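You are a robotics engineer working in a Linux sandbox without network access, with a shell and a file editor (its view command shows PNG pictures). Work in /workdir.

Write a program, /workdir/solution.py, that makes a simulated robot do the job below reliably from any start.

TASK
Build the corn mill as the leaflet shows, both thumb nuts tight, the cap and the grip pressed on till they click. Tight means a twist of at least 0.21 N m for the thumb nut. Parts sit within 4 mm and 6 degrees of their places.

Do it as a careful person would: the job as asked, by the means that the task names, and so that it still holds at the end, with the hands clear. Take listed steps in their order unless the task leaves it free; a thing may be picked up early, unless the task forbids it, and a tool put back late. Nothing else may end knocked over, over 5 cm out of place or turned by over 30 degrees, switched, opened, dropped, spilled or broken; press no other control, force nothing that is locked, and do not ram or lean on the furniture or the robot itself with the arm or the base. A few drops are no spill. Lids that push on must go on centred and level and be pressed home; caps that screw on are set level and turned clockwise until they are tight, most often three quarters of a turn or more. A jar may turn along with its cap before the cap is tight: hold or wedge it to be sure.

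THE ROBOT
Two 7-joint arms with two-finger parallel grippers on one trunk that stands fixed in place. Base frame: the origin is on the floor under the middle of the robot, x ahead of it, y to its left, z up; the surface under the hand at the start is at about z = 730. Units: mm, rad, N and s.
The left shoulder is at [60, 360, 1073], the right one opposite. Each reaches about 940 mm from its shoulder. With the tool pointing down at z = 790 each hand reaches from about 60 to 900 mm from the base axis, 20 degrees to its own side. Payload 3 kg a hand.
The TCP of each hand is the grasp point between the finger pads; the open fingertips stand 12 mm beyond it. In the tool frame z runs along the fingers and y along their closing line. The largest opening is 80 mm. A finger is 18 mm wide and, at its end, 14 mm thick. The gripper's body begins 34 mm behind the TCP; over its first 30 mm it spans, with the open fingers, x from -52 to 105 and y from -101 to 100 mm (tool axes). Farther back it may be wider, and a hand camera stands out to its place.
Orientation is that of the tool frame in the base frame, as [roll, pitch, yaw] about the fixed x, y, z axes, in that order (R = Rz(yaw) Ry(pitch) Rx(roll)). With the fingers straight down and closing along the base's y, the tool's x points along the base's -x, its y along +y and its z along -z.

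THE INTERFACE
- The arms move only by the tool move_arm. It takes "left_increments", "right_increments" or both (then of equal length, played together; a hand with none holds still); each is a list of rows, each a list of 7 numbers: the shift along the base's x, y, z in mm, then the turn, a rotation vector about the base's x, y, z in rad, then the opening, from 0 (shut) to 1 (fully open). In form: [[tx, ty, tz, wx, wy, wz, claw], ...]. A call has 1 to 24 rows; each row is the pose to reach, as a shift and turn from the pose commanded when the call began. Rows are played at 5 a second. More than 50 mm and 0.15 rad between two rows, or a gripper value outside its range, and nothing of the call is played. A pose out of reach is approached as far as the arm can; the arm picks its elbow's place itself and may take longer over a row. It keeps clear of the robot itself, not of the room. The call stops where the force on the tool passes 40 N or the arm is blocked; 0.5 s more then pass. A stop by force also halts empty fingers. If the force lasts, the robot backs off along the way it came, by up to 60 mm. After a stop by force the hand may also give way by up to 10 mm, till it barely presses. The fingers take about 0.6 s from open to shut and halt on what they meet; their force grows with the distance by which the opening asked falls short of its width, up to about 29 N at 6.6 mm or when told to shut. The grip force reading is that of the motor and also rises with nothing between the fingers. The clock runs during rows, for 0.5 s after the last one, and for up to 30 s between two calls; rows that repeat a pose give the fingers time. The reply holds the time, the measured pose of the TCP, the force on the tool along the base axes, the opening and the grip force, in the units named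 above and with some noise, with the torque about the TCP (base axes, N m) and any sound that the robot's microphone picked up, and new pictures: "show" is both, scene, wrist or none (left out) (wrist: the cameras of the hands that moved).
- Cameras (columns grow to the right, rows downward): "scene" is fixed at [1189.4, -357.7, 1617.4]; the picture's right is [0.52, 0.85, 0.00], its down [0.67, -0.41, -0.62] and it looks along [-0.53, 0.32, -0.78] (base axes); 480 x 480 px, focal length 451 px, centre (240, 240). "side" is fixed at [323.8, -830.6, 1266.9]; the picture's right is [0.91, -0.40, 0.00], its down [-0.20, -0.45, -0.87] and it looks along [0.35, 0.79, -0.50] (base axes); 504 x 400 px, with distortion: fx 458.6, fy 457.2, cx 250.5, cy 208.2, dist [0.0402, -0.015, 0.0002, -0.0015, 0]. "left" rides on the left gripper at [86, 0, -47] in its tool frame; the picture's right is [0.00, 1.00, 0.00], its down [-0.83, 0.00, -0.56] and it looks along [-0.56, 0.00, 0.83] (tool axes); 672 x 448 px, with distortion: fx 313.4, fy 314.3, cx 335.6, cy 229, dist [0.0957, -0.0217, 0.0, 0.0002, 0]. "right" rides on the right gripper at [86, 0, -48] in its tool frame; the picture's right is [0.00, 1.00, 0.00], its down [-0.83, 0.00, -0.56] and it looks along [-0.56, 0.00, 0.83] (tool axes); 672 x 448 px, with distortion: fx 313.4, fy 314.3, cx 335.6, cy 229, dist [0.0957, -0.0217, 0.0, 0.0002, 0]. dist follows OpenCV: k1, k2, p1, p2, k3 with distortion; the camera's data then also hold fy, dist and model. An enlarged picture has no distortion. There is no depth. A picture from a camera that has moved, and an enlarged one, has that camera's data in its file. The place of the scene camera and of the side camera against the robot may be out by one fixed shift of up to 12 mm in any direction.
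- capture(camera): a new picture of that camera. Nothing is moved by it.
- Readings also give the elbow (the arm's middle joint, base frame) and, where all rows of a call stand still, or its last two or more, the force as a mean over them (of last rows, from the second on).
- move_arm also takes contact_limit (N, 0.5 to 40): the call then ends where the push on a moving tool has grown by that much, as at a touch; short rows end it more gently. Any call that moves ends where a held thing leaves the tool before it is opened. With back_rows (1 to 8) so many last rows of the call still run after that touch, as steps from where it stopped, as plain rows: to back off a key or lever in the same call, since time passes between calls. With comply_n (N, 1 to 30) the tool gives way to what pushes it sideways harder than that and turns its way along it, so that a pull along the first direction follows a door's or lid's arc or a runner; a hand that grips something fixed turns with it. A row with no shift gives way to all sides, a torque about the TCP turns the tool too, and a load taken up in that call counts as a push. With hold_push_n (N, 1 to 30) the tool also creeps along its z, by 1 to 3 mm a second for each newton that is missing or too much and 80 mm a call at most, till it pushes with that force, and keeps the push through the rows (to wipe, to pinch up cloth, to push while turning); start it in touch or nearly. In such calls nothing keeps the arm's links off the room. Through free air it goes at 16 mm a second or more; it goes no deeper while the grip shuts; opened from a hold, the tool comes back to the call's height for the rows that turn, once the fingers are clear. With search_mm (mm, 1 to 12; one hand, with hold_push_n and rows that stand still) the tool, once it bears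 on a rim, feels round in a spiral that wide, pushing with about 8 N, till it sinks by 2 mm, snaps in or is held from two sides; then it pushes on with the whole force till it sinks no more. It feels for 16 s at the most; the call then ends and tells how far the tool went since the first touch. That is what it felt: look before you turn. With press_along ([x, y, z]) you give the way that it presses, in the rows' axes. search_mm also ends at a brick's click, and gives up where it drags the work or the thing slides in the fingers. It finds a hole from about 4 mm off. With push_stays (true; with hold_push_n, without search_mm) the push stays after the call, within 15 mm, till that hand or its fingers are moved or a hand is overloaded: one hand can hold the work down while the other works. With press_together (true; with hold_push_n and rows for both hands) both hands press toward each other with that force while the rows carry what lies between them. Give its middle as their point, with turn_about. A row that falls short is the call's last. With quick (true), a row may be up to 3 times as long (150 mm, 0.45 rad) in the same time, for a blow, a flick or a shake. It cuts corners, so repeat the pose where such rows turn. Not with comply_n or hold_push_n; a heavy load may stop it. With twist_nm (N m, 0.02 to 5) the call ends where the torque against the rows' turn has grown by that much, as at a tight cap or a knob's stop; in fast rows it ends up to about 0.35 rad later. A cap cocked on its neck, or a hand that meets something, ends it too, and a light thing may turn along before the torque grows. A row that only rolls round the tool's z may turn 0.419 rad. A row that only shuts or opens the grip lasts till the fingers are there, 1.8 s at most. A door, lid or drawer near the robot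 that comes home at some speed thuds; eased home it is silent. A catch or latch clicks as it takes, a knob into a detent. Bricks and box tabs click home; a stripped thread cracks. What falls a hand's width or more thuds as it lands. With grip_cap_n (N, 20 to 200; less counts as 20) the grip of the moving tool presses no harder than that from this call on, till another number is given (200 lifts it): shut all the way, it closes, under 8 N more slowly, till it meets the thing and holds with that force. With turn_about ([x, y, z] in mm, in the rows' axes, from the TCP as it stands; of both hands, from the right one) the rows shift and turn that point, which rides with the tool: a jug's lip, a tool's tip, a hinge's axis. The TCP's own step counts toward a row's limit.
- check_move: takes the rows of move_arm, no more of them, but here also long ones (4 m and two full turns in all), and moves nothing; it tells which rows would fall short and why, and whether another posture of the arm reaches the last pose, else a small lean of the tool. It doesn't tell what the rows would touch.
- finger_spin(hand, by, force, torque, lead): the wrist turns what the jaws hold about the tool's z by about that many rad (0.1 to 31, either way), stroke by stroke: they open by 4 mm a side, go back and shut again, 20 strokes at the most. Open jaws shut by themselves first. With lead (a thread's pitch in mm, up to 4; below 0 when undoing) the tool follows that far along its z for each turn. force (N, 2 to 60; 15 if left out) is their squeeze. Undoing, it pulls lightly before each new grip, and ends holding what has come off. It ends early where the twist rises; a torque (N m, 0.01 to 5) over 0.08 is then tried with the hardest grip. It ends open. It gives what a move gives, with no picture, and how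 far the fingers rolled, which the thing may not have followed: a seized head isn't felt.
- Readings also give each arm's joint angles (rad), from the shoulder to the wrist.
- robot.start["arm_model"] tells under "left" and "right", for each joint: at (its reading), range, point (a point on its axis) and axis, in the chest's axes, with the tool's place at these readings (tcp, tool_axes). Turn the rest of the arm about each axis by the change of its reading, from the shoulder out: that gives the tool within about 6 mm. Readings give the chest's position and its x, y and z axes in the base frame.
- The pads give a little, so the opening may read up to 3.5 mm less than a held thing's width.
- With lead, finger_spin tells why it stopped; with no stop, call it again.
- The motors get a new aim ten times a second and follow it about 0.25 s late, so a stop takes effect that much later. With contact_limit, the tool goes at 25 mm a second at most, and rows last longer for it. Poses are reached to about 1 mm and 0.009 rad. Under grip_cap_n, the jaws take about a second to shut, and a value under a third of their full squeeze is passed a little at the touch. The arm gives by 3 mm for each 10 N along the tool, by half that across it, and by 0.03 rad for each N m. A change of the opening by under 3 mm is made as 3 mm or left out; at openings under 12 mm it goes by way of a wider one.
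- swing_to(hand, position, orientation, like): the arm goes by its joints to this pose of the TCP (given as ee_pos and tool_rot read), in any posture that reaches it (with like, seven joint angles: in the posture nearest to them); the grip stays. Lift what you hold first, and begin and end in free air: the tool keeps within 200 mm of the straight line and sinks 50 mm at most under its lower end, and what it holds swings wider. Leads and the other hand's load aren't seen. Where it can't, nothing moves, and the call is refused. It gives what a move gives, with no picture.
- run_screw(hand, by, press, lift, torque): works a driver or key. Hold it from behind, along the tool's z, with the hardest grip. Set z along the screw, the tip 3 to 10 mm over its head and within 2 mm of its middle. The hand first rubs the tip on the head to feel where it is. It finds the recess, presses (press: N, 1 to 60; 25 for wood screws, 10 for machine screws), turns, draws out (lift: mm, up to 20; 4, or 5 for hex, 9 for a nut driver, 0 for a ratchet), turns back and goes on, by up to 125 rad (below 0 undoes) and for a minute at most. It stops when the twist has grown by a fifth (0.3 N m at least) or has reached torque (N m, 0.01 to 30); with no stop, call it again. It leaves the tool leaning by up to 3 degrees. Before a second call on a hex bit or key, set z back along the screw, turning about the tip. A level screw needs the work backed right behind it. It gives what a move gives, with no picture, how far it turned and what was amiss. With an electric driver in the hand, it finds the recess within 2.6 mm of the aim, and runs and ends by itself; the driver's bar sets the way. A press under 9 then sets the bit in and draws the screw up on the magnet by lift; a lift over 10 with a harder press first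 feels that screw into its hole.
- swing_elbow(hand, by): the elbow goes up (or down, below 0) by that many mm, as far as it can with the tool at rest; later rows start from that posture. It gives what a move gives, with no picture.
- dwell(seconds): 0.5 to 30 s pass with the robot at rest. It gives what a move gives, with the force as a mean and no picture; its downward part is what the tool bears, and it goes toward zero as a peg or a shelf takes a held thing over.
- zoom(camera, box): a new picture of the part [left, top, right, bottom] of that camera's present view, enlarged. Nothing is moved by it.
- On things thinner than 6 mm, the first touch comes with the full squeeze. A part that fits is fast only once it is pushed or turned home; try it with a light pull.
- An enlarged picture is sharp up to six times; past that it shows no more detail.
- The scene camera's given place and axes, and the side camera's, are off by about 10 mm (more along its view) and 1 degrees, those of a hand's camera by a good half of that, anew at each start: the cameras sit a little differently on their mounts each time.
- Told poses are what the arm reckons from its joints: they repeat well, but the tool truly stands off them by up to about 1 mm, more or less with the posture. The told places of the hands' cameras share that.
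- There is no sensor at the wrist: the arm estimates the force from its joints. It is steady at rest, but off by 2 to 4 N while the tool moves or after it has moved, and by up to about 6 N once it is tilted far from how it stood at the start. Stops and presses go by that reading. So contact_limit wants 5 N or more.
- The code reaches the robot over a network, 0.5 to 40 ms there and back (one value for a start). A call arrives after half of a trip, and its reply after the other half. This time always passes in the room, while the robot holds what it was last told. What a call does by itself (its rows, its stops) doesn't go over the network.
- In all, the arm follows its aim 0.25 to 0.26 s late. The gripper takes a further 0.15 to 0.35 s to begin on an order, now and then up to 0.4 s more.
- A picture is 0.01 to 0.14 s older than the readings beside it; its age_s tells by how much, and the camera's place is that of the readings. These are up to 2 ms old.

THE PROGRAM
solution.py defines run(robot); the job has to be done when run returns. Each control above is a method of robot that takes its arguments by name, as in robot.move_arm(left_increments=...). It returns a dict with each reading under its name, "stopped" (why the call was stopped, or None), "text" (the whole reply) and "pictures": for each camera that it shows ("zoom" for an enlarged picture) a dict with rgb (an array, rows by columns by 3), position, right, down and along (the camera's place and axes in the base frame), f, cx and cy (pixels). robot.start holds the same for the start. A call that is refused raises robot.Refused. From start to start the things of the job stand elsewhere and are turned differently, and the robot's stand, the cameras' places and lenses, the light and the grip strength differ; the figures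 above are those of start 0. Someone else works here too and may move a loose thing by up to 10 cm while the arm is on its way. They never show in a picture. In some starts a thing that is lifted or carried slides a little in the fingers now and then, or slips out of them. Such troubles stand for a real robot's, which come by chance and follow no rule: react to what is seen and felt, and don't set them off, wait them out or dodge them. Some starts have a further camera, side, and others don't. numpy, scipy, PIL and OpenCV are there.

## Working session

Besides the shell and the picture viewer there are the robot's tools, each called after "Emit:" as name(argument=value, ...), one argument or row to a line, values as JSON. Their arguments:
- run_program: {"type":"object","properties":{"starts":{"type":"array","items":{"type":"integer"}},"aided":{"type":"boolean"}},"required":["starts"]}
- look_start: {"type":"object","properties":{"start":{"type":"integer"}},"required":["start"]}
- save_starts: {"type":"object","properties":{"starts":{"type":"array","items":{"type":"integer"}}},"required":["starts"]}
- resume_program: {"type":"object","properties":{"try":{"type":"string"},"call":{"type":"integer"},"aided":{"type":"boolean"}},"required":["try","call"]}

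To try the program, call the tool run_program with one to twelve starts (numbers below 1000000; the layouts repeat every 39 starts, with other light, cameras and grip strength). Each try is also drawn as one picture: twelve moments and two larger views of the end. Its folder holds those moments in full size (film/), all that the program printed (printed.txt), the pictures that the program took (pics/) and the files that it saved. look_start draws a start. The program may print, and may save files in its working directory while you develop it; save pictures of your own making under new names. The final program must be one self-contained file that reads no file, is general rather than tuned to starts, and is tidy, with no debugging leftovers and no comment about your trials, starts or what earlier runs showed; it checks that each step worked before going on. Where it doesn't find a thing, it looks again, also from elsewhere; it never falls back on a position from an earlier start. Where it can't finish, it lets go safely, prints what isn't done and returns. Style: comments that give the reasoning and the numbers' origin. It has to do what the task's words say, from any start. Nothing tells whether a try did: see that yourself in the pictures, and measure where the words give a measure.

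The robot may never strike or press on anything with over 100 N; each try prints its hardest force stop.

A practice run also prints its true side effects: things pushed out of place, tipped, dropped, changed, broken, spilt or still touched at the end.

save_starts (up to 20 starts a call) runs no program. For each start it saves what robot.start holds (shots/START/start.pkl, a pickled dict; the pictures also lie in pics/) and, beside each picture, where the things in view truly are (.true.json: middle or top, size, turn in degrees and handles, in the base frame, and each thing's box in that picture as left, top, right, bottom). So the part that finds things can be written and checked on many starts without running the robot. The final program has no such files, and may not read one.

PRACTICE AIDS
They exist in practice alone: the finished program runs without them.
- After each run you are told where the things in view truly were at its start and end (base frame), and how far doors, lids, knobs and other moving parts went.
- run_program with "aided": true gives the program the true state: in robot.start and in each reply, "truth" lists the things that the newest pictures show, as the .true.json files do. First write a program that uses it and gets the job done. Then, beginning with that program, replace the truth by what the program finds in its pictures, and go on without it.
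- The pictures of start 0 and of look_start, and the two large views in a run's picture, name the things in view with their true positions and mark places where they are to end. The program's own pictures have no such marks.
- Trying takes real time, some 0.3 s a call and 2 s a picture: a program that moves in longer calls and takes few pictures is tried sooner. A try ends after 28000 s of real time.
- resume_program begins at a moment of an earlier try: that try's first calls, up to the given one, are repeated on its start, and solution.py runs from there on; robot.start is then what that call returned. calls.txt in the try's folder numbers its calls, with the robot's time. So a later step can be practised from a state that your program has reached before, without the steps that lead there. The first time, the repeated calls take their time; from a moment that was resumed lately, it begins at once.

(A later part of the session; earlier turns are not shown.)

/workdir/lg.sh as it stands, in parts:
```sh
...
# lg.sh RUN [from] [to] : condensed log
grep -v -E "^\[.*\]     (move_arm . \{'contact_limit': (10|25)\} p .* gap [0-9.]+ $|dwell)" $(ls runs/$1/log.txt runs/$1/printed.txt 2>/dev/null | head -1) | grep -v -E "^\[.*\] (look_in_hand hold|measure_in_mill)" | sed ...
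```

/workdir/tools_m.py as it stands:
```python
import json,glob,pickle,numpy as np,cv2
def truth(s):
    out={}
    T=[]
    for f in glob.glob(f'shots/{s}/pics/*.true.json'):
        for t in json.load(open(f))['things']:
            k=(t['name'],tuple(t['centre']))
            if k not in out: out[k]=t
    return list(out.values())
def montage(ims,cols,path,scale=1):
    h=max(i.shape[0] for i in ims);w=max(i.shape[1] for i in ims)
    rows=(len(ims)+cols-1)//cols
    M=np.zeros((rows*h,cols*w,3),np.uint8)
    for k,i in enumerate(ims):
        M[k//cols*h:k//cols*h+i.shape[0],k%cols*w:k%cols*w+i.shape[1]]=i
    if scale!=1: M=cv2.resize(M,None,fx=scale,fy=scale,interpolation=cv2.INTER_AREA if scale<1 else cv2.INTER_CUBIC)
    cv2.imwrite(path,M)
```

```bash
cd /workdir && echo "=== 73"; n=$(grep -n "==== pick grip" runs/033_start73/log.txt | head -1 | cut -d: -f1); tail -n +$n runs/033_start73/log.txt | grep -v -E "look_in_hand hold|^\[.*\] measure_in_mill" | sed -E 's/ +/ /g; s/\[ /[/g; s/ M \[[^]]*\]//; s/ [0-9.]+s$//' | cut -c1-200; ls runs/033_start73 | head -50; cat runs/033_start73/*.json 2>/dev/null | head -20
```

```text
=== 73
[405 1791s] ==== pick grip right cost 0.28 pick [552. -109. 775.] yaw 26 lean 0 place [636. 24. 950.] yaw 35 lean 0
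[407 1796s] fit 110 refit grip at [551.9 -109.1 741.6] tilt 0.2 d=[-0.24 0.32 -1.51] r=[-0.1 0.2 0. ] q 0.91 
[408 1800s] move_arm r {'contact_limit': 10} p [552.2 -108.9 774.1] F [0.2, 1.3, 0.8] gap 44.4 
[410 1809s] move_arm r {'contact_limit': 25} p [551.6 -109. 809. ] F [1.0, 1.4, -0.2] gap 23.2 
[412 1817s] fit 111 look_in_hand grip at [636.5 23.4 961. ] tilt 10.8 d=[0.02 -0.45 -7.72] r=[6.4 -8.8 0.2] q 0.57 
[413 1818s] fit 112 look_at_mill base at [699.9 23.7 741.7] tilt 0.0 d=[-0.33 -0.3 0.06] r=[-0. 0. 0.1] q 0.76 
[414 1820s] fit 113 look_at_mill crank at [701.4 24. 902.7] tilt 2.0 d=[0.35 -0.35 0.12] r=[-0.4 0.4 0. ] q 0.73 
[417 1828s] move_arm r {'contact_limit': 7.0} p [642.3 29. 986.6] F [0.3, 2.1, -0.6] gap 22.0 stopped in row 1 (right hand): TOUCH
[417 1828s] lower foot h 205.9 off [0.13 -0.09]
[418 1830s] fit 114 look_in_hand grip at [630.3 19.4 942.7] tilt 13.5 d=[-5.93 -4.68 -4.93] r=[-7.9 10.8 0.3] q 0.87 
[420 1834s] fit 115 look_in_hand grip at [656. 37.3 968.4] tilt 7.7 d=[0.17 -0.2 -0.97] r=[-4. 6.4 0.5] q 0.98 
[421 1836s] fit 116 look_at_mill base at [700.3 23.5 741.8] tilt 0.0 d=[0.37 -0.18 0.01] r=[-0. 0. 0.1] q 0.78 
[422 1837s] fit 117 look_at_mill crank at [700.2 23.8 902.4] tilt 2.3 d=[-1.56 -0.11 -0.23] r=[-1.5 0.8 1.5] q 0.58 
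[426 1848s] move_arm r {'contact_limit': 7.0} p [633.9 23.3 984.2] F [-0.2, 0.9, -0.8] gap 22.0 stopped in row 1 (right hand): TOUCH
[426 1848s] lower foot h 195.0 off [0.32 0.14]
[427 1850s] fit 118 look_in_hand grip at [633.3 21.6 936.8] tilt 3.7 d=[-2.39 -1.76 0.03] r=[-2.1 3. 0. ] q 0.97 
[428 1899s] move_arm r {'hold_push_n': 10, 'search_mm': 3, 'press_along': [0, 0, -1]} p [630.1 25.8 958.9] F [-1.3, -0.4, 3.0] gap 22.0 the right tool went since the first touch: [-3.6, 1.9, -16.3] | 
[429 1901s] fit 119 look_in_hand grip at [633.4 26.1 911.4] tilt 2.9 d=[2.88 2.13 -0.13] r=[3.1 -4.7 0. ] q 0.98 
[432 1907s] fit 120 measure_in_mill grip at [633.7 25.6 911.8] tilt 4.0 d=[0.26 -0.42 -0.01] r=[0.3 -4. -0. ] q 0.89 
[432 1907s] Trouble: the grip is not on its place
[435 1913s] ==== take_stock grip
[462 1977s] fit 121 follow_mill base at [701.3 24.2 742.1] tilt 0.0 d=[1.02 0.71 0.29] r=[-0. -0. 0.] q 0.69 
[462 1977s] follow_mill q 0.69 [701.28 24.21 742.05]
[462 1977s] plan grip grip left cost 0.35 pick [631. 25. 944.] yaw -26 lean 4 place [637. 24. 950.] yaw -24 lean 0
[462 1977s] ==== pick grip left cost 0.35 pick [631. 25. 944.] yaw -26 lean 4 place [637. 24. 950.] yaw -24 lean 0
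[465 1997s] fit 122 refit grip at [633.8 27.2 912.3] tilt 4.6 d=[0.13 1.59 0.56] r=[0.3 -0.6 0. ] q 0.91 
[465 1997s] fit 123 refit grip at [631.4 27.3 912.2] tilt 0.0 d=[-0.74 0.28 -0.08] r=[0. -0. 0.] q 0.51 
[466 2001s] move_arm l {'contact_limit': 10} p [630.6 27. 943.7] F [0.9, 1.1, 0.4] gap 45.6 
[468 2017s] move_arm l {'contact_limit': 25} p [631.1 26.9 978.9] F [2.2, 1.5, -1.1] gap 23.2 
[470 2022s] fit 124 look_in_hand grip at [661.6 13.5 968. ] tilt 0.5 d=[1.25 -0.56 -0.51] r=[0.2 -0.2 -0. ] q 0.98 
[471 2023s] fit 125 look_at_mill base at [700.2 24.8 741.7] tilt 0.0 d=[-1.04 0.61 -0.35] r=[0. 0. 0.] q 0.70 
[472 2025s] fit 126 look_at_mill crank at [700.2 24.9 902.4] tilt 1.4 d=[0.03 -0.18 -0. ] r=[1.1 0.1 -2. ] q 0.51 
[475 2036s] move_arm l {'contact_limit': 7.0} p [633.9 26.5 969.7] F [1.1, 1.1, 2.5] gap 23.2 stopped in row 1 (left hand): TOUCH
[475 2036s] lower foot h 195.5 off [-0.5 -0.09]
[476 2037s] fit 127 look_in_hand grip at [634.4 25.6 937.9] tilt 0.6 d=[-0.61 -0.17 0.73] r=[-0.3 -0.5 -0.1] q 0.98 
[478 2043s] fit 128 look_in_hand grip at [659.5 14.6 968.1] tilt 0.8 d=[0.52 0.07 -0.66] r=[0.3 0.7 0.1] q 0.98 
[479 2044s] fit 129 look_at_mill base at [700.4 24.8 741.7] tilt 0.0 d=[0.11 -0.04 -0.01] r=[-0. 0. 0.] q 0.71 
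[480 2046s] fit 130 look_at_mill crank at [700.1 24.2 902.2] tilt 1.5 d=[-0.23 -0.64 -0.15] r=[2. -0.1 -1.2] q 0.65 
[485 2062s] move_arm l {'contact_limit': 7.0} p [634. 26.1 969.5] F [2.9, -0.3, 2.2] gap 23.2 stopped in row 1 (left hand): TOUCH
[485 2062s] lower foot h 195.4 off [-0.39 0.14]
[486 2064s] fit 131 look_in_hand grip at [634.2 25.4 937.4] tilt 0.2 d=[-0.82 0.03 0.32] r=[-0.2 -0.2 -0.1] q 0.98 
[487 2111s] move_arm l {'hold_push_n': 10, 'search_mm': 3, 'press_along': [0, 0, -1]} p [632.6 26. 957.4] F [4.1, 0.5, 2.7] gap 23.0 the left tool went since the first touch: [-1.5, 0.1, -11.7] | stop
[488 2112s] fit 132 look_in_hand grip at [632.3 26.1 926. ] tilt 0.9 d=[-1.62 0.98 0.68] r=[1.1 2.6 0. ] q 1.00 
[490 2119s] fit 133 look_in_hand grip at [658.9 13.7 955.7] tilt 0.5 d=[0.36 -0.46 -0.56] r=[0.1 0.3 0. ] q 0.99 
[491 2120s] fit 134 look_at_mill base at [700.5 24.7 741.7] tilt 0.0 d=[0.1 -0.08 -0. ] r=[-0. 0. -0.1] q 0.70 
[492 2122s] fit 135 look_at_mill crank at [699.8 24.2 901.9] tilt 1.2 d=[-0.39 0.06 -0.3 ] r=[-0.4 0.1 -0.2] q 0.63 
[495 2135s] move_arm l {'contact_limit': 7.0} p [634.1 25.6 969.6] F [4.3, 0.1, 3.2] gap 23.0 stopped in row 1 (left hand): TOUCH
[495 2135s] lower foot h 195.9 off [-0.45 -0.91]
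[496 2136s] fit 136 look_in_hand grip at [634.4 25.2 937.9] tilt 0.5 d=[-0.26 0.42 0.26] r=[-0.2 -0.4 0. ] q 0.99 
[497 2176s] move_arm l {'hold_push_n': 10, 'search_mm': 3, 'press_along': [0, 0, -1]} p [632.5 24.5 956.5] F [6.1, 0.0, -0.2] gap 23.2 the left tool went since the first touch: [-1.7, -1.2, -12.7] | s
[498 2178s] fit 137 look_in_hand grip at [632.2 24.4 925. ] tilt 0.4 d=[-0.96 0.41 0.21] r=[0.7 1.4 -0. ] q 1.00 
[498 2178s] Trouble: the grip does not go on
[500 2189s] ==== take_stock grip
[513 2242s] fit 138 follow_mill base at [699.5 23.7 742. ] tilt 0.0 d=[-0.94 -1.05 0.33] r=[-0. -0. -0.1] q 0.65 
[513 2242s] follow_mill q 0.65 [699.52 23.66 742.02]
[516 2272s] fit 139 look_in_hand grip at [634.4 27.9 937. ] tilt 4.9 d=[0.45 0.04 0.36] r=[-0. -0.2 -0. ] q 1.00 
[518 2288s] move_arm l {'contact_limit': 7.0} p [631.6 27.5 943. ] F [2.1, 1.0, 3.3] gap 23.2 stopped in row 1 (left hand): TOUCH
[522 2299s] fit 140 refit grip at [634.4 27.1 911.8] tilt 4.5 d=[0.01 -0.42 -0.11] r=[-0.1 0.1 0. ] q 0.91 
[522 2299s] fit 141 refit grip at [635.7 26.2 908.9] tilt 0.0 d=[2.99 -0.8 -2.87] r=[0. -0. 0.] q 0.65 
[522 2299s] inspect grip left t4
[526 2310s] move_arm l {'contact_limit': 7.0} p [630.6 26.7 966.6] F [1.5, -0.1, 1.3] gap 0.0 stopped in row 2 (left hand): TOUCH
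[527 2324s] move_arm l {'hold_push_n': 26} p [630.6 24.9 964.2] F [-4.5, 2.4, 26.9] gap 0.0 heard: snap
[530 2333s] fit 142 measure_in_mill grip at [633.2 26.5 912. ] tilt 0.8 d=[-1.14 -0.64 0.03] r=[0.7 -0.4 -0. ] q 0.71 
[532 2338s] fit 143 measure_in_mill cap at [697.6 24.9 926.4] tilt 0.5 d=[-3.38 1.22 1.4 ] r=[0.5 0.1 -0. ] q 0.50 
[532 2338s] look_over cap [-1.23 -1.87 184.4 ]
[535 2344s] move_arm l {'contact_limit': 7.0} p [697.4 24.8 942.2] F [2.0, 1.2, 1.2] gap 44.4 
[537 2358s] move_arm l {'contact_limit': 10} p [700.5 23.7 942. ] F [1.5, 2.4, 0.4] gap 22.8 
[540 2366s] fit 144 measure_in_mill grip at [636.5 25.2 911.8] tilt 3.1 d=[3.33 -1.27 -0.22] r=[1. -2.9 0. ] q 0.90 
[540 2366s] look_over grip [-1.46 -62.98 169.78]
[543 2372s] move_arm l {'contact_limit': 7.0} p [634.9 24.9 943.5] F [3.6, 1.3, 1.2] gap 44.8 
[545 2382s] move_arm l {'contact_limit': 10} p [635. 23. 943.9] F [3.2, 3.1, 1.0] gap 23.2 
[548 2390s] fit 145 measure_in_mill grip at [636.2 22.9 911.5] tilt 2.9 d=[-0.36 -0.8 -0.51] r=[0.3 -2.9 0. ] q 0.92 
[548 2390s] look_over grip [0.8 -63.35 169.49]
[553 2399s] end 14:49:11
calls.txt
film
film.png
fit_001.jpg
fit_002.jpg
fit_003.jpg
fit_004.jpg
fit_005.jpg
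fit_006.jpg
fit_007.jpg
fit_008.jpg
fit_009.jpg
fit_010.jpg
fit_011.jpg
fit_012.jpg
fit_013.jpg
fit_014.jpg
fit_015.jpg
fit_016.jpg
fit_017.jpg
fit_018.jpg
fit_019.jpg
fit_020.jpg
fit_021.jpg
fit_022.jpg
fit_023.jpg
fit_024.jpg
fit_025.jpg
fit_026.jpg
fit_027.jpg
fit_028.jpg
fit_029.jpg
fit_030.jpg
fit_031.jpg
fit_032.jpg
fit_033.jpg
fit_034.jpg
fit_035.jpg
fit_036.jpg
fit_037.jpg
fit_038.jpg
fit_039.jpg
fit_040.jpg
fit_041.jpg
fit_042.jpg
fit_043.jpg
fit_044.jpg
fit_045.jpg
fit_046.jpg
fit_047.jpg
```

```bash
cd /workdir && cat fm.py dev.py | head -60; python3 fm.py 033_start73 3 0.6 111 113 117 126 130 135 142 143 144
```

```text
import sys
from tools_m import *
d=sorted(glob.glob('runs/'+sys.argv[1]+'*'))[-1]
ids=[]
for a in sys.argv[4:]:
    if '-' in a and a[0].isdigit(): x,y=a.split('-'); ids+=list(range(int(x),int(y)+1))
    else: ids.append(int(a) if a.isdigit() else a)
ims=[cv2.imread(d+('/fit_%03d.jpg'%i if isinstance(i,int) else '/'+i)) for i in ids]
montage([i for i in ims if i is not None],int(sys.argv[2]),'m1.png',float(sys.argv[3]))
import glob,pickle
exec(''.join(open(f).read() for f in sorted(glob.glob('src/[a-z]_*.py'))))
from tools_m import truth,montage
np.set_printoptions(suppress=True,precision=2,linewidth=200)
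def mkview(d):
    v=View.__new__(View); v.__dict__.update({k:x for k,x in d.items() if k not in('free','smooth','tensor')}); v.mount=inv(v.told)@v.T; return v
def draw(v,shape,T,others=(),gam=.7):
    im=(255*(v.rgb[...,::-1]/255.)**gam).astype(np.uint8).copy()
    for u in model_edges(v,shape,T,others)[1]: cv2.circle(im,tuple((u*8).astype(int).tolist()),8,(255,0,255),-1,cv2.LINE_AA,3)
    return im
NAMES={'mill base':'base','masa pan':'pan','bed stone':'bed','runner stone':'runner','corn hopper':'hopper','feed shaft':'shaft','mill bridge':'bridge','red nylon bush':'bush','mill crank':'crank','thumb nut':'nut','black shaft cap':'cap','wooden grip':'grip'}
def true_poses(s):
    out=[]
    for t in truth(s):
        n=NAMES.get(t['name'])
        if n:
            R=rot_z(np.radians(t['yaw']-(90 if n=='crank' else 0))); out.append((n,pose(np.array(t['centre'])-R@SHAPES[n].middle,R),t['tilt']))
    return out
def unslim(d):
    d=dict(d); d['rgb']=cv2.imdecode(d['rgb'],1); return mkview(d)
class Rb: Refused=type('Refused',(Exception,),{})
def offline(path):
    st=pickle.load(open(path,'rb')); r=Rb(); r.start=dict(st['start'],pictures=st['pictures']); B=Builder(r)
    if 'leaflet' in st: st['fixtures'] = [(st['leaflet'][:2], st['leaflet'][2])]; st['built'] = ['base'] + st['built']
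    B.world.poses, B.world.board, B.world.built = st['poses'], st['board'], st['built']
    B.world.fixtures = [(Shape(Box('paper', *zip(*f))) if f else SOCKET, T) for f, T in st['fixtures']]
    for a,d in zip(B.arms,st['arms']): a.__dict__.update(d); a.T=a.home; a.p=a.T[:3,3]
    return B
```

View /workdir/m1.png

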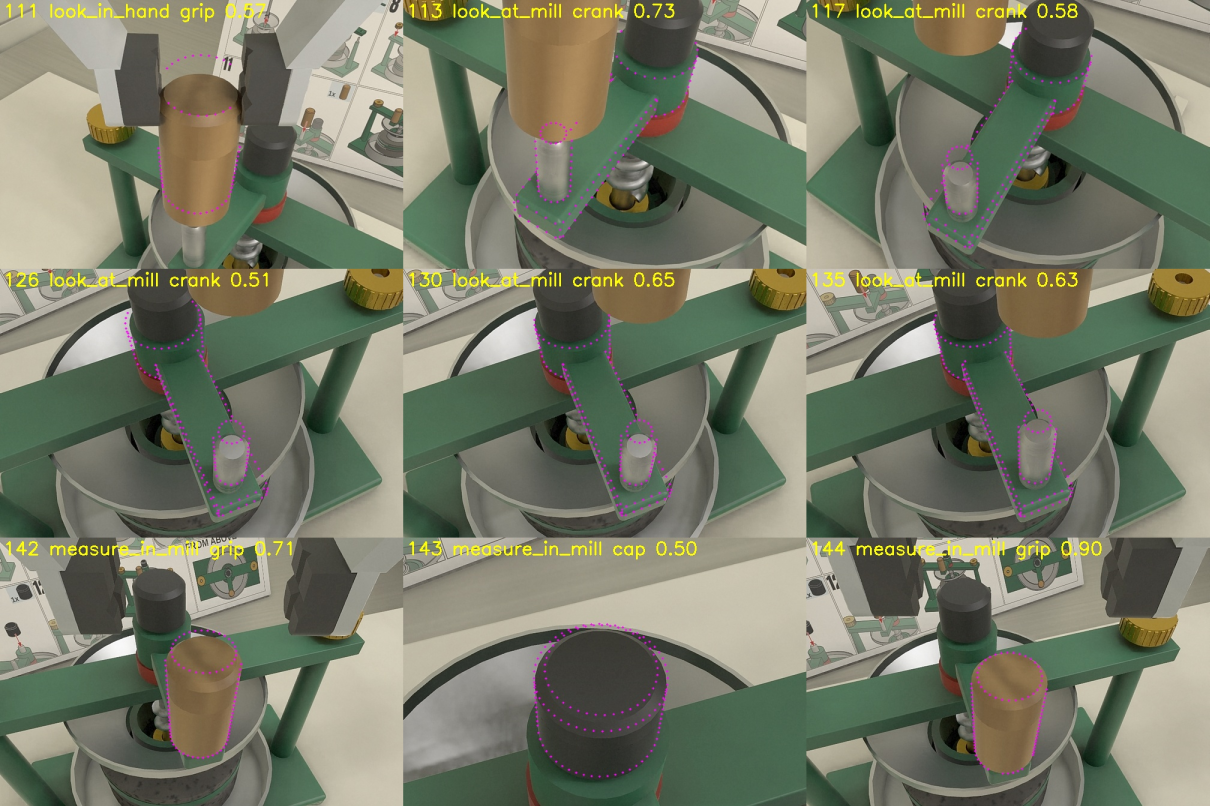

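```bash
cd /workdir && cat src/b_shapes.py | sed -n 1,161p; cat tmodel.py | head -50
```

```text
# ----------------------------------------------------------------------------------------------
# Shapes: what a camera should see of a part (edges, coloured surface) and what the part hides
# ----------------------------------------------------------------------------------------------

GRAZE = 0.8  # mm: a surface this close to an edge is the edge's own and does not hide it


def outside(*gaps):
    """The distance from a solid, given the distances from its faces; negative inside."""
    return np.sqrt(sum(np.maximum(gap, 0) ** 2 for gap in gaps)) + np.minimum(functools.reduce(np.maximum, gaps), 0)


class Lathe:
    """A solid of revolution. The profile lists (radius, height) anticlockwise round its section;
    a third entry marks a corner that shows no clear edge."""

    def __init__(self, colour, profile, at=(0, 0)):
        self.colour = colour
        self.at = np.array([*at, 0.0])
        self.sharp = [len(corner) == 2 and corner[0] > 0 for corner in profile]
        self.a = np.array([corner[:2] for corner in profile], float)
        self.b = np.roll(self.a, -1, axis=0)
        t = np.linspace(0, 2 * np.pi, 24, endpoint=False)
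        self.hull = np.vstack([np.c_[r * np.cos(t), r * np.sin(t), 0 * t + z] for r, z in self.a]) + self.at

    def edges(self, eye, step):
        """Points and tangents on the corner circles and on the outlines seen from eye."""
        eye = eye - self.at
        points, tangents = [], []
        for (r, z), (r1, z1), sharp in zip(self.a, self.b, self.sharp):
            if sharp:
                t = np.linspace(0, 2 * np.pi, max(16, int(2 * np.pi * r / step)), endpoint=False)
                points.append(np.c_[r * np.cos(t), r * np.sin(t), 0 * t + z])
                tangents.append(np.c_[-np.sin(t), np.cos(t), 0 * t])
            if z1 - z > 2.5 and r > 0:
                # The outline is where the sight line is tangent to this cone.
                c = (r + (r1 - r) / (z1 - z) * (eye[2] - z)) / (np.hypot(*eye[:2]) + 1e-9)
                count = max(2, int((z1 - z) / step))
                s = (np.arange(count)[:, None] + 0.5) / count
                for side in (-1, 1) if abs(c) < 0.97 else ():
                    t = np.arctan2(eye[1], eye[0]) + side * np.arccos(c)
                    low = np.array([r * np.cos(t), r * np.sin(t), z])
                    high = np.array([r1 * np.cos(t), r1 * np.sin(t), z1])
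                    points.append(low + s * (high - low))
                    tangents.append(np.tile(unit(high - low), (count, 1)))
        if not points:
            return np.zeros((0, 3)), np.zeros((0, 3))
        return np.vstack(points) + self.at, np.vstack(tangents)

    def surface(self, step):
        points = [np.zeros((0, 3))]
        for a, b in zip(self.a, self.b):
            count = int(np.linalg.norm(b - a) / step + 0.7) if a[0] + b[0] > 0 else 0
            for r, z in a + (np.arange(count)[:, None] + 0.5) / max(count, 1) * (b - a):
                t = np.linspace(0, 2 * np.pi, max(4, int(2 * np.pi * r / step)), endpoint=False)
                points.append(np.c_[r * np.cos(t), r * np.sin(t), 0 * t + z])
        return np.vstack(points) + self.at

    def hides(self, eye, points):
        """Which sight lines from the points to eye cross one of the cones or flat rings."""
        p, d = points - self.at, unit(eye - points)
        length = np.linalg.norm(eye - points, axis=1)
        dd, pd, pp = (d[:, :2] ** 2).sum(1), (p[:, :2] * d[:, :2]).sum(1), (p[:, :2] ** 2).sum(1)
        hit = np.zeros(len(p), bool)
        with np.errstate(all="ignore"):
            for (r0, z0), (r1, z1) in zip(self.a, self.b):
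                if z0 == z1:
                    t = (z0 - p[:, 2]) / d[:, 2]
                    r = np.sqrt(pp + 2 * t * pd + t * t * dd)
                    hit |= (t > GRAZE) & (t < length) & ((r - r0) * (r - r1) <= 0)
                elif r0 + r1 > 0:
                    slope = (r1 - r0) / (z1 - z0)
                    r, dr = r0 + slope * (p[:, 2] - z0), slope * d[:, 2]
                    a, b, c = dd - dr * dr, pd - r * dr, pp - r * r
                    root = np.sqrt(b * b - a * c)
                    for t in ((-b - root) / a, (-b + root) / a):
                        z = p[:, 2] + t * d[:, 2]
                        hit |= (t > GRAZE) & (t < length) & ((z - z0) * (z - z1) <= 0)
        return hit

    def distance(self, points):
        """Distance to the solid with its bores and hollows filled; negative inside."""
        p = points - self.at
        (_, low), (radius, high) = self.a.min(0), self.a.max(0)
        return outside(np.hypot(p[:, 0], p[:, 1]) - radius, np.maximum(low - p[:, 2], p[:, 2] - high))


class Box:
    def __init__(self, colour, x, y, z):
        self.colour = colour
        self.low, self.high = np.array([x, y, z], float).T
        self.hull = self.surface(max(self.high - self.low) / 8, rim=True)

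    def edges(self, eye, step):
        points, tangents = [], []
        for k in range(3):
            count = max(1, int((self.high[k] - self.low[k]) / step))
            for ends in itertools.product((0, 1), repeat=2):
                line = np.tile(np.where(np.insert(ends, k, 0), self.high, self.low), (count, 1))
                line[:, k] += (np.arange(count) + 0.5) / count * (self.high[k] - self.low[k])
                points.append(line)
                tangents.append(np.tile(np.eye(3)[k], (count, 1)))
        return np.vstack(points), np.vstack(tangents)

    def surface(self, step, rim=False):
        """Points on the faces: the middles of a grid's cells, or with rim its nodes."""
        size = self.high - self.low
        counts = np.maximum(1, np.round(size / step)).astype(int)
        ticks = [np.arange(n + 1) / n if rim else (np.arange(n) + 0.5) / n for n in counts]
        faces = [np.stack(np.meshgrid(*ticks[:k], [0, 1], *ticks[k + 1:]), -1).reshape(-1, 3) for k in range(3)]
        return self.low + np.unique(np.vstack(faces), axis=0) * size

    def hides(self, eye, points):
        d = unit(eye - points) + 1e-12
        t0, t1 = (self.low - points) / d, (self.high - points) / d
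        enter, leave = np.minimum(t0, t1).max(1), np.maximum(t0, t1).min(1)
        return (leave > np.maximum(enter, GRAZE)) & (enter < np.linalg.norm(eye - points, axis=1))

    def distance(self, points):
        return outside(*np.maximum(self.low - points, points - self.high).T)


class Shape:
    """A rigid thing made of lathes and boxes. Its origin is at its foot, z along its axis."""

    def __init__(self, *solids):
        self.solids = solids
        self.hull = np.vstack([solid.hull for solid in solids])
        self.middle = (self.hull.min(0) + self.hull.max(0)) / 2
        self.radius = np.linalg.norm(self.hull - self.middle, axis=1).max()
        self.step = np.clip(self.radius / 12, 1.5, 5.0)  # a few hundred edge points for any size
        self.round = all(isinstance(solid, Lathe) and not solid.at.any() for solid in solids)
        patches = [solid.surface(2 * self.step) for solid in solids]
        self.skin = np.vstack(patches)
        self.skin_colour = np.repeat([solid.colour for solid in solids], [len(p) for p in patches])

    def edges(self, eye):
        step = min(self.step, max(1.5, np.linalg.norm(eye - self.middle) / 55))  # finer from close by
        points, tangents = zip(*(solid.edges(eye, step) for solid in self.solids))
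        return np.vstack(points), np.vstack(tangents)

    def hides(self, eye, points):
        return np.any([solid.hides(eye, points) for solid in self.solids], axis=0)

    def distance(self, points):
        return np.min([solid.distance(points) for solid in self.solids], axis=0)


def hidden(things, eye, points):
    """Which points are hidden from eye by any of the (shape, pose) pairs."""
    mask = np.zeros(len(points), bool)
    sight = unit(points - eye)
    for shape, T in things:
        to_middle = apply(T, shape.middle) - eye
        near = ~mask & (to_middle @ to_middle - (sight @ to_middle) ** 2 < shape.radius ** 2)
        if near.any():
            back = inv(T)
            mask[near] = shape.hides(apply(back, eye), apply(back, points[near]))
    return mask


from dev import *
import sys
D=pickle.load(open('runs/016_start0/model.pkl','rb'))
for t in truth(0): print(t['name'],t['centre'],t['size'],t.get('yaw'))
PAR=dict(hop_zo=48.3,cr_a0=2.,run_ho=17.,bz2=16.,bx=124.5,by=59.5,bz=16.,boss_r=22,boss_c=35,boss_r2=20.3,boss_z=38,peg_r=12,peg_c=47,peg_r2=9.8,peg_z=50,post_r0=11,post_r1=8,post_z=140,stud_r=4,stud_r2=2.9,stud_z=162,stud_x=108,
 pan_h=22.6,pan_r=82,pan_z=34,pan_ri=79,pan_f=4,
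 bed_r=55,bed_z=22,bed_br=13,bed_bz=42,bed_bi=6.6,
 run_r=55,run_z=22,run_cr=27,run_cz=42,run_ci=21.8,run_h=13.8,run_hz=4,
 hop_ri=29.5,hop_r=31.5,hop_z1=17,hop_R=64.1,hop_z2=43.5,hop_z=50,hop_Ri=62.4,hop_z2i=44.1,hop_z1i=17.8,
 sh_r=6,sh_z=141,sh_r2=4.5,
 br_x=124,br_y=16,br_z=10,br_h=10.6,br_s=4.6,
 nut_i=4.25,nut_r0=8,nut_z0=5,nut_r=14.3,nut_z=16,
 bu_i=6.5,bu_r0=10,bu_z0=9,bu_r=15.5,bu_z=19,
 cr_i=6.4,cr_r=14.5,cr_z=20,cr_x=73.7,cr_y=8.5,cr_az=11.7,pin_r=4.9,pin_z=40,pin_r2=3.6,pin_x=65,
 cap_r=12,cap_c=16,cap_r2=10,cap_z=18,
 gr_r=12,gr_r2=10,gr_z=42,gr_r0=10.5)
def make(name,p):
    class Q: pass
    q=Q(); q.__dict__.update(p)
    post=lambda x:[Lathe("green", [(0, q.bz2), (q.post_r0, q.bz2), (q.post_r1, q.post_z), (0, q.post_z)], (x, 0)),Lathe("steel", [(0, q.post_z), (q.stud_r, q.post_z), (q.stud_r, q.stud_z-1.1, 0), (q.stud_r2, q.stud_z), (0, q.stud_z)], (x, 0))]
    return {
    "base": lambda:Shape(Box("green", (-q.bx,q.bx), (-q.by,q.by), (0, q.bz)),
                  Lathe("green", [(0, q.bz2), (q.boss_r, q.bz2), (q.boss_r, q.boss_z-3, 0), (q.boss_r2, q.boss_z), (0, q.boss_z)]),
                  Lathe("steel", [(0, q.boss_z), (q.peg_r, q.boss_z), (q.peg_r, q.peg_z-3, 0), (q.peg_r2, q.peg_z), (0, q.peg_z)]),
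                  *post(-q.stud_x), *post(q.stud_x)),
    "pan": lambda:Shape(Lathe("steel", [(q.pan_h, 0), (q.pan_r, 0), (q.pan_r, q.pan_z), (q.pan_ri, q.pan_z), (q.pan_ri, q.pan_f), (q.pan_h, q.pan_f)])),
    "bed": lambda:Shape(Lathe("stone", [(12.6, 0), (q.bed_r, 0), (q.bed_r, q.bed_z), (13, q.bed_z, 0), (6.6, q.bed_z, 0), (6.6, 12, 0), (12.6, 12, 0)]),
                 Lathe("brass", [(6.6, q.bed_z, 0), (q.bed_br, q.bed_z), (q.bed_br, q.bed_bz), (q.bed_bi, q.bed_bz)])),
    "runner": lambda:Shape(Lathe("stone", [(q.run_h, 0), (q.run_r, 0), (q.run_r, q.run_z), (21.8, q.run_z, 0), (21.8, 1, 0), (q.run_ho, 1,0),(q.run_ho, q.run_hz),(q.run_h, q.run_hz)]),
                    Lathe("green", [(q.run_ci, q.run_z, 0), (q.run_cr, q.run_z), (q.run_cr, q.run_cz), (q.run_ci, q.run_cz)])),
    "hopper": lambda:Shape(Lathe("steel", [(q.hop_ri, 0), (q.hop_r, 0, 0), (q.hop_r, q.hop_z1, 0), (q.hop_R, q.hop_z2), (q.hop_R, q.hop_zo), (q.hop_Ri, q.hop_z),
                                    (q.hop_Ri, q.hop_z2i), (q.hop_ri, q.hop_z1i)])),
    "shaft": lambda:Shape(Lathe("steel", [(0, 0), (4.5, 0), (q.sh_r, 1.5, 0), (q.sh_r, 40, 0), (0, 40)]),
                   Lathe("steel", [(0, 80), (q.sh_r, 80, 0), (q.sh_r, q.sh_z-1.5, 0), (q.sh_r2, q.sh_z), (0, q.sh_z)])),
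    "bridge": lambda:Shape(Box("green", (-q.br_x,q.br_x), (-q.br_y,q.br_y), (0, q.br_z)), bore_mouth(q.br_h, q.br_z, (0, 0)),
                    bore_mouth(q.br_s, q.br_z, (-q.stud_x, 0)), bore_mouth(q.br_s, q.br_z, (q.stud_x, 0))),
    "nut": lambda:Shape(Lathe("brass", [(q.nut_i, 0), (q.nut_r0, 0), (q.nut_r0, q.nut_z0), (q.nut_r, q.nut_z0), (q.nut_r, q.nut_z), (q.nut_i, q.nut_z)])),
    "bush": lambda:Shape(Lathe("red", [(q.bu_i, 0), (q.bu_r0, 0), (q.bu_r0, q.bu_z0), (q.bu_r, q.bu_z0), (q.bu_r, q.bu_z), (q.bu_i, q.bu_z)])),
    "crank": lambda:Shape(Lathe("green", [(q.cr_i, 0), (q.cr_r, 0), (q.cr_r, q.cr_z), (q.cr_i, q.cr_z)]),
                   Box("green", (12, q.cr_x), (-q.cr_y,q.cr_y), (q.cr_a0, q.cr_az)),
                   Lathe("steel", [(0, q.cr_az), (q.pin_r, q.cr_az), (q.pin_r, q.pin_z-1.5, 0), (q.pin_r2, q.pin_z), (0, q.pin_z)], (q.pin_x, 0))),
    "cap": lambda:Shape(Lathe("black", [(6.3, 0), (q.cap_r, 0), (q.cap_r, q.cap_c), (q.cap_r2, q.cap_z), (0, q.cap_z), (0, 12), (6.3, 12, 0)])),
    "grip": lambda:Shape(Lathe("wood", [(5.3, 0), (q.gr_r0, 0), (q.gr_r, 2, 0), (q.gr_r, q.gr_z-2, 0), (q.gr_r2, q.gr_z), (0, q.gr_z), (0, 29), (5.3, 29, 0)])),
    }[kind(name)]()
def unslim(d):
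    d=dict(d); d['rgb']=cv2.imdecode(d['rgb'],1); return mkview(d)
L=[(l['name'],l['side'],unslim(l['v'])) for l in D['LOG']]
poses={}
for n,T in D['poses'].items():
    poses[n]=pose((*T[:2,3],750 if n=='bridge' else 742),rot_z(heading(T)))
```

```bash
cd /workdir && grep -h -E "fit [0-9]+ (look_at_mill|look_in_hand|measure_in_mill|refit) crank" runs/033_*/log.txt | sed -E 's/ +/ /g' | cut -c1-150 | awk '{print}' | head -70; python3 fm.py 033_start73 2 0.9 126 130 ; cp m1.png m2.png; python3 fm.py 033_start60 2 0.9 101 $(grep -E "fit [0-9]+ look_in_hand crank" runs/033_start60/log.txt | sed -E 's/.*fit ([0-9]+).*/\1/' | head -1)
```

```text
[361 1706s] fit 90 refit crank at [514. -78.3 741.6] tilt 0.2 d=[ 0.5 -0.27 -0.42] r=[0.2 0. 2.2] q 0.94 
[367 1736s] fit 91 look_in_hand crank at [647.8 -22.2 961.7] tilt 0.3 d=[-0.63 -0.16 0.1 ] r=[ 0.2 -0. -0.2] q 0.94 
[375 1763s] fit 94 measure_in_mill crank at [647.4 -24.8 901.8] tilt 2.8 d=[-1.56 -0.25 0.27] r=[ 0.1 -2.8 -0.2] q 0.92 
[408 1882s] fit 104 look_at_mill crank at [648.6 -24.2 902.2] tilt 2.5 d=[1.24 1.35 0.39] r=[-1. 0.5 1.8] q 0.81 
[326 1580s] fit 86 refit crank at [ 747.2 -363.2 742.3] tilt 0.4 d=[0.15 0.18 0.29] r=[-0.3 0.2 0.4] q 0.83 
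[331 1610s] fit 88 look_in_hand crank at [625.8 20.9 949.1] tilt 0.2 d=[-0.23 0.51 -1.19] r=[-0.1 0.3 0.7] q 0.77 3.9s
[339 1642s] fit 91 measure_in_mill crank at [600.2 -24.3 902.5] tilt 2.0 d=[-0.5 -0.37 0.73] r=[-0.2 -2. -0.1] q 0.84 
[373 1738s] fit 101 look_at_mill crank at [601. -25.5 902.8] tilt 2.4 d=[ 0.92 -0.83 0.13] r=[-0.9 -0.2 -2.3] q 0.85 
[360 1610s] fit 71 refit crank at [ 698.8 -270.5 741.4] tilt 0.3 d=[ 1.54 0.74 -1.94] r=[-0.2 -0.1 -0. ] q 0.88 
[366 1642s] fit 72 look_in_hand crank at [701.8 75.4 963.3] tilt 0.2 d=[1.16 0.36 0.08] r=[ 0. -0. -0.7] q 0.96 
[375 1665s] fit 75 measure_in_mill crank at [699.2 75.3 901.9] tilt 2.2 d=[-0.6 0.09 -0.19] r=[-0.1 -2.2 0.2] q 0.90 
[413 1800s] fit 86 look_at_mill crank at [701.3 75.6 902.6] tilt 3.2 d=[1.38 1.04 0.38] r=[ 1. -0.8 -0.2] q 0.56 
[424 1845s] fit 91 look_at_mill crank at [700.5 75.9 902.5] tilt 3.3 d=[-0.67 0.01 -0.31] r=[ 0.5 0. -1.8] q 0.75 
[267 1394s] fit 63 refit crank at [ 708.9 -413.3 742. ] tilt 0.4 d=[-0.34 -0.33 0.02] r=[ 0.3 -0.1 0.2] q 0.78 
[273 1427s] fit 67 look_in_hand crank at [588.7 -58.3 950.2] tilt 0.2 d=[-0.55 0.25 0.41] r=[ 0.1 -0.2 -0.3] q 0.66 3.9s
[281 1456s] fit 70 measure_in_mill crank at [580.1 -13.5 901.1] tilt 0.6 d=[-0.58 -0.44 -0.92] r=[ 0. -0.6 -0.1] q 0.59 
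[315 1552s] fit 84 look_at_mill crank at [579.8 -13.1 901.1] tilt 2.2 d=[-0.14 0.88 0.13] r=[-0.6 -1.5 0.5] q 0.73 
[352 1627s] fit 90 refit crank at [ 649.1 -436.1 734.4] tilt 19.5 d=[-0.15 -1.7 0.15] r=[-0.4 1. -1.4] q 0.71 
[354 1633s] fit 94 refit crank at [ 648.8 -435.8 734.8] tilt 19.9 d=[-0.34 0.3 0.45] r=[0.4 0.1 0.2] q 0.78 
[359 1653s] fit 98 look_in_hand crank at [ 505.7 -306. 754.6] tilt 0.6 d=[-0.27 -0.4 -0.97] r=[ 0.3 0.1 -0.5] q 0.89 1.2s
[367 1673s] fit 99 refit crank at [ 505.6 -305.6 730.3] tilt 0.3 d=[-1.78 -0.47 0.18] r=[ 0.3 0. -0.1] q 0.86 
[372 1692s] fit 100 look_in_hand crank at [699.8 -21.2 949.4] tilt 2.4 d=[-0.41 -0.97 -0.62] r=[-0.3 -2.2 -0.9] q 0.88 
[380 1716s] fit 103 measure_in_mill crank at [701.1 24.2 902.6] tilt 2.3 d=[-0.21 -0.18 0.78] r=[-0.1 -2.3 -0.1] q 0.88 
[414 1820s] fit 113 look_at_mill crank at [701.4 24. 902.7] tilt 2.0 d=[ 0.35 -0.35 0.12] r=[-0.4 0.4 0. ] q 0.73 
[422 1837s] fit 117 look_at_mill crank at [700.2 23.8 902.4] tilt 2.3 d=[-1.56 -0.11 -0.23] r=[-1.5 0.8 1.5] q 0.58 
[472 2025s] fit 126 look_at_mill crank at [700.2 24.9 902.4] tilt 1.4 d=[ 0.03 -0.18 -0. ] r=[ 1.1 0.1 -2. ] q 0.51 
[480 2046s] fit 130 look_at_mill crank at [700.1 24.2 902.2] tilt 1.5 d=[-0.23 -0.64 -0.15] r=[ 2. -0.1 -1.2] q 0.65 
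[492 2122s] fit 135 look_at_mill crank at [699.8 24.2 901.9] tilt 1.2 d=[-0.39 0.06 -0.3 ] r=[-0.4 0.1 -0.2] q 0.63 
[304 1412s] fit 71 refit crank at [ 785.9 -306.6 742.4] tilt 15.3 d=[0.53 0.17 1.12] r=[1.5 1.3 0.4] q 0.51 
[306 1417s] fit 75 refit crank at [ 787.2 -305.9 742.1] tilt 12.3 d=[ 1.31 0.68 -0.29] r=[ 2.3 -3. 1. ] q 0.50 
[306 1418s] fit 79 refit crank at [ 789.9 -304.9 736.9] tilt 0.0 d=[-0.4 0.71 2.19] r=[0. 0. 1.] q 0.37 
[308 1420s] fit 80 refit crank at [ 787.2 -305.5 742.8] tilt 12.8 d=[-0.07 -0.89 -0.69] r=[-2.3 -1.4 3.2] q 0.64 
[308 1421s] fit 84 refit crank at [ 790.2 -305. 739.2] tilt 0.0 d=[-0.8 1.47 1.34] r=[ 0. 0. -1.1] q 0.41 
[314 1452s] fit 85 look_in_hand crank at [575.6 -10. 950.1] tilt 1.3 d=[ 0.17 -0.69 0.28] r=[-0.2 1.3 0.8] q 0.89 
[322 1476s] fit 88 measure_in_mill crank at [587.7 33.8 902. ] tilt 1.2 d=[-0.98 -0.33 0.31] r=[-1. -0.5 -0.2] q 0.79 
[355 1574s] fit 98 look_at_mill crank at [588.4 33.9 902.4] tilt 2.3 d=[ 1.65 -0.15 0.34] r=[-0.7 -1. 0.5] q 0.83 
[422 1759s] fit 114 look_at_mill crank at [587.2 35.8 902.5] tilt 1.9 d=[-0.46 0.93 -0.04] r=[0.4 0.1 0.3] q 0.10 
[430 1782s] fit 118 look_at_mill crank at [586.2 34.8 902.5] tilt 2.9 d=[-1.3 -0.28 -0.06] r=[-1.1 0.9 0.3] q 0.08 
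[483 2017s] fit 127 look_at_mill crank at [588.7 32.1 902.2] tilt 1.8 d=[-0.46 -1.17 -0.25] r=[ 0.6 0.2 -0.8] q 0.21 
[535 2187s] fit 136 look_at_mill crank at [588.3 35.5 902.3] tilt 2.6 d=[ 0.43 0.93 -0.17] r=[-0.2 -0.2 1. ] q 0.03 
[546 2243s] fit 141 look_at_mill crank at [588.8 35.6 902.3] tilt 2.6 d=[ 0.97 1.07 -0.2 ] r=[-0.2 -0.2 1.2] q 0.04 
[643 2597s] fit 164 look_at_mill crank at [587. 35.1 902.2] tilt 2.9 d=[-0.12 0.1 -0.12] r=[-0.9 0.4 -0.2] q 0.07 
[652 2619s] fit 169 look_at_mill crank at [587.8 35.4 902.4] tilt 2.5 d=[0.16 0.22 0. ] r=[ 0.7 -0.7 0.3] q 0.10 
[699 2846s] fit 184 look_at_mill crank at [589.2 33.1 902.6] tilt 2.0 d=[ 0.23 -0.57 0.05] r=[ 0. 0.5 -0.3] q 0.11 
```

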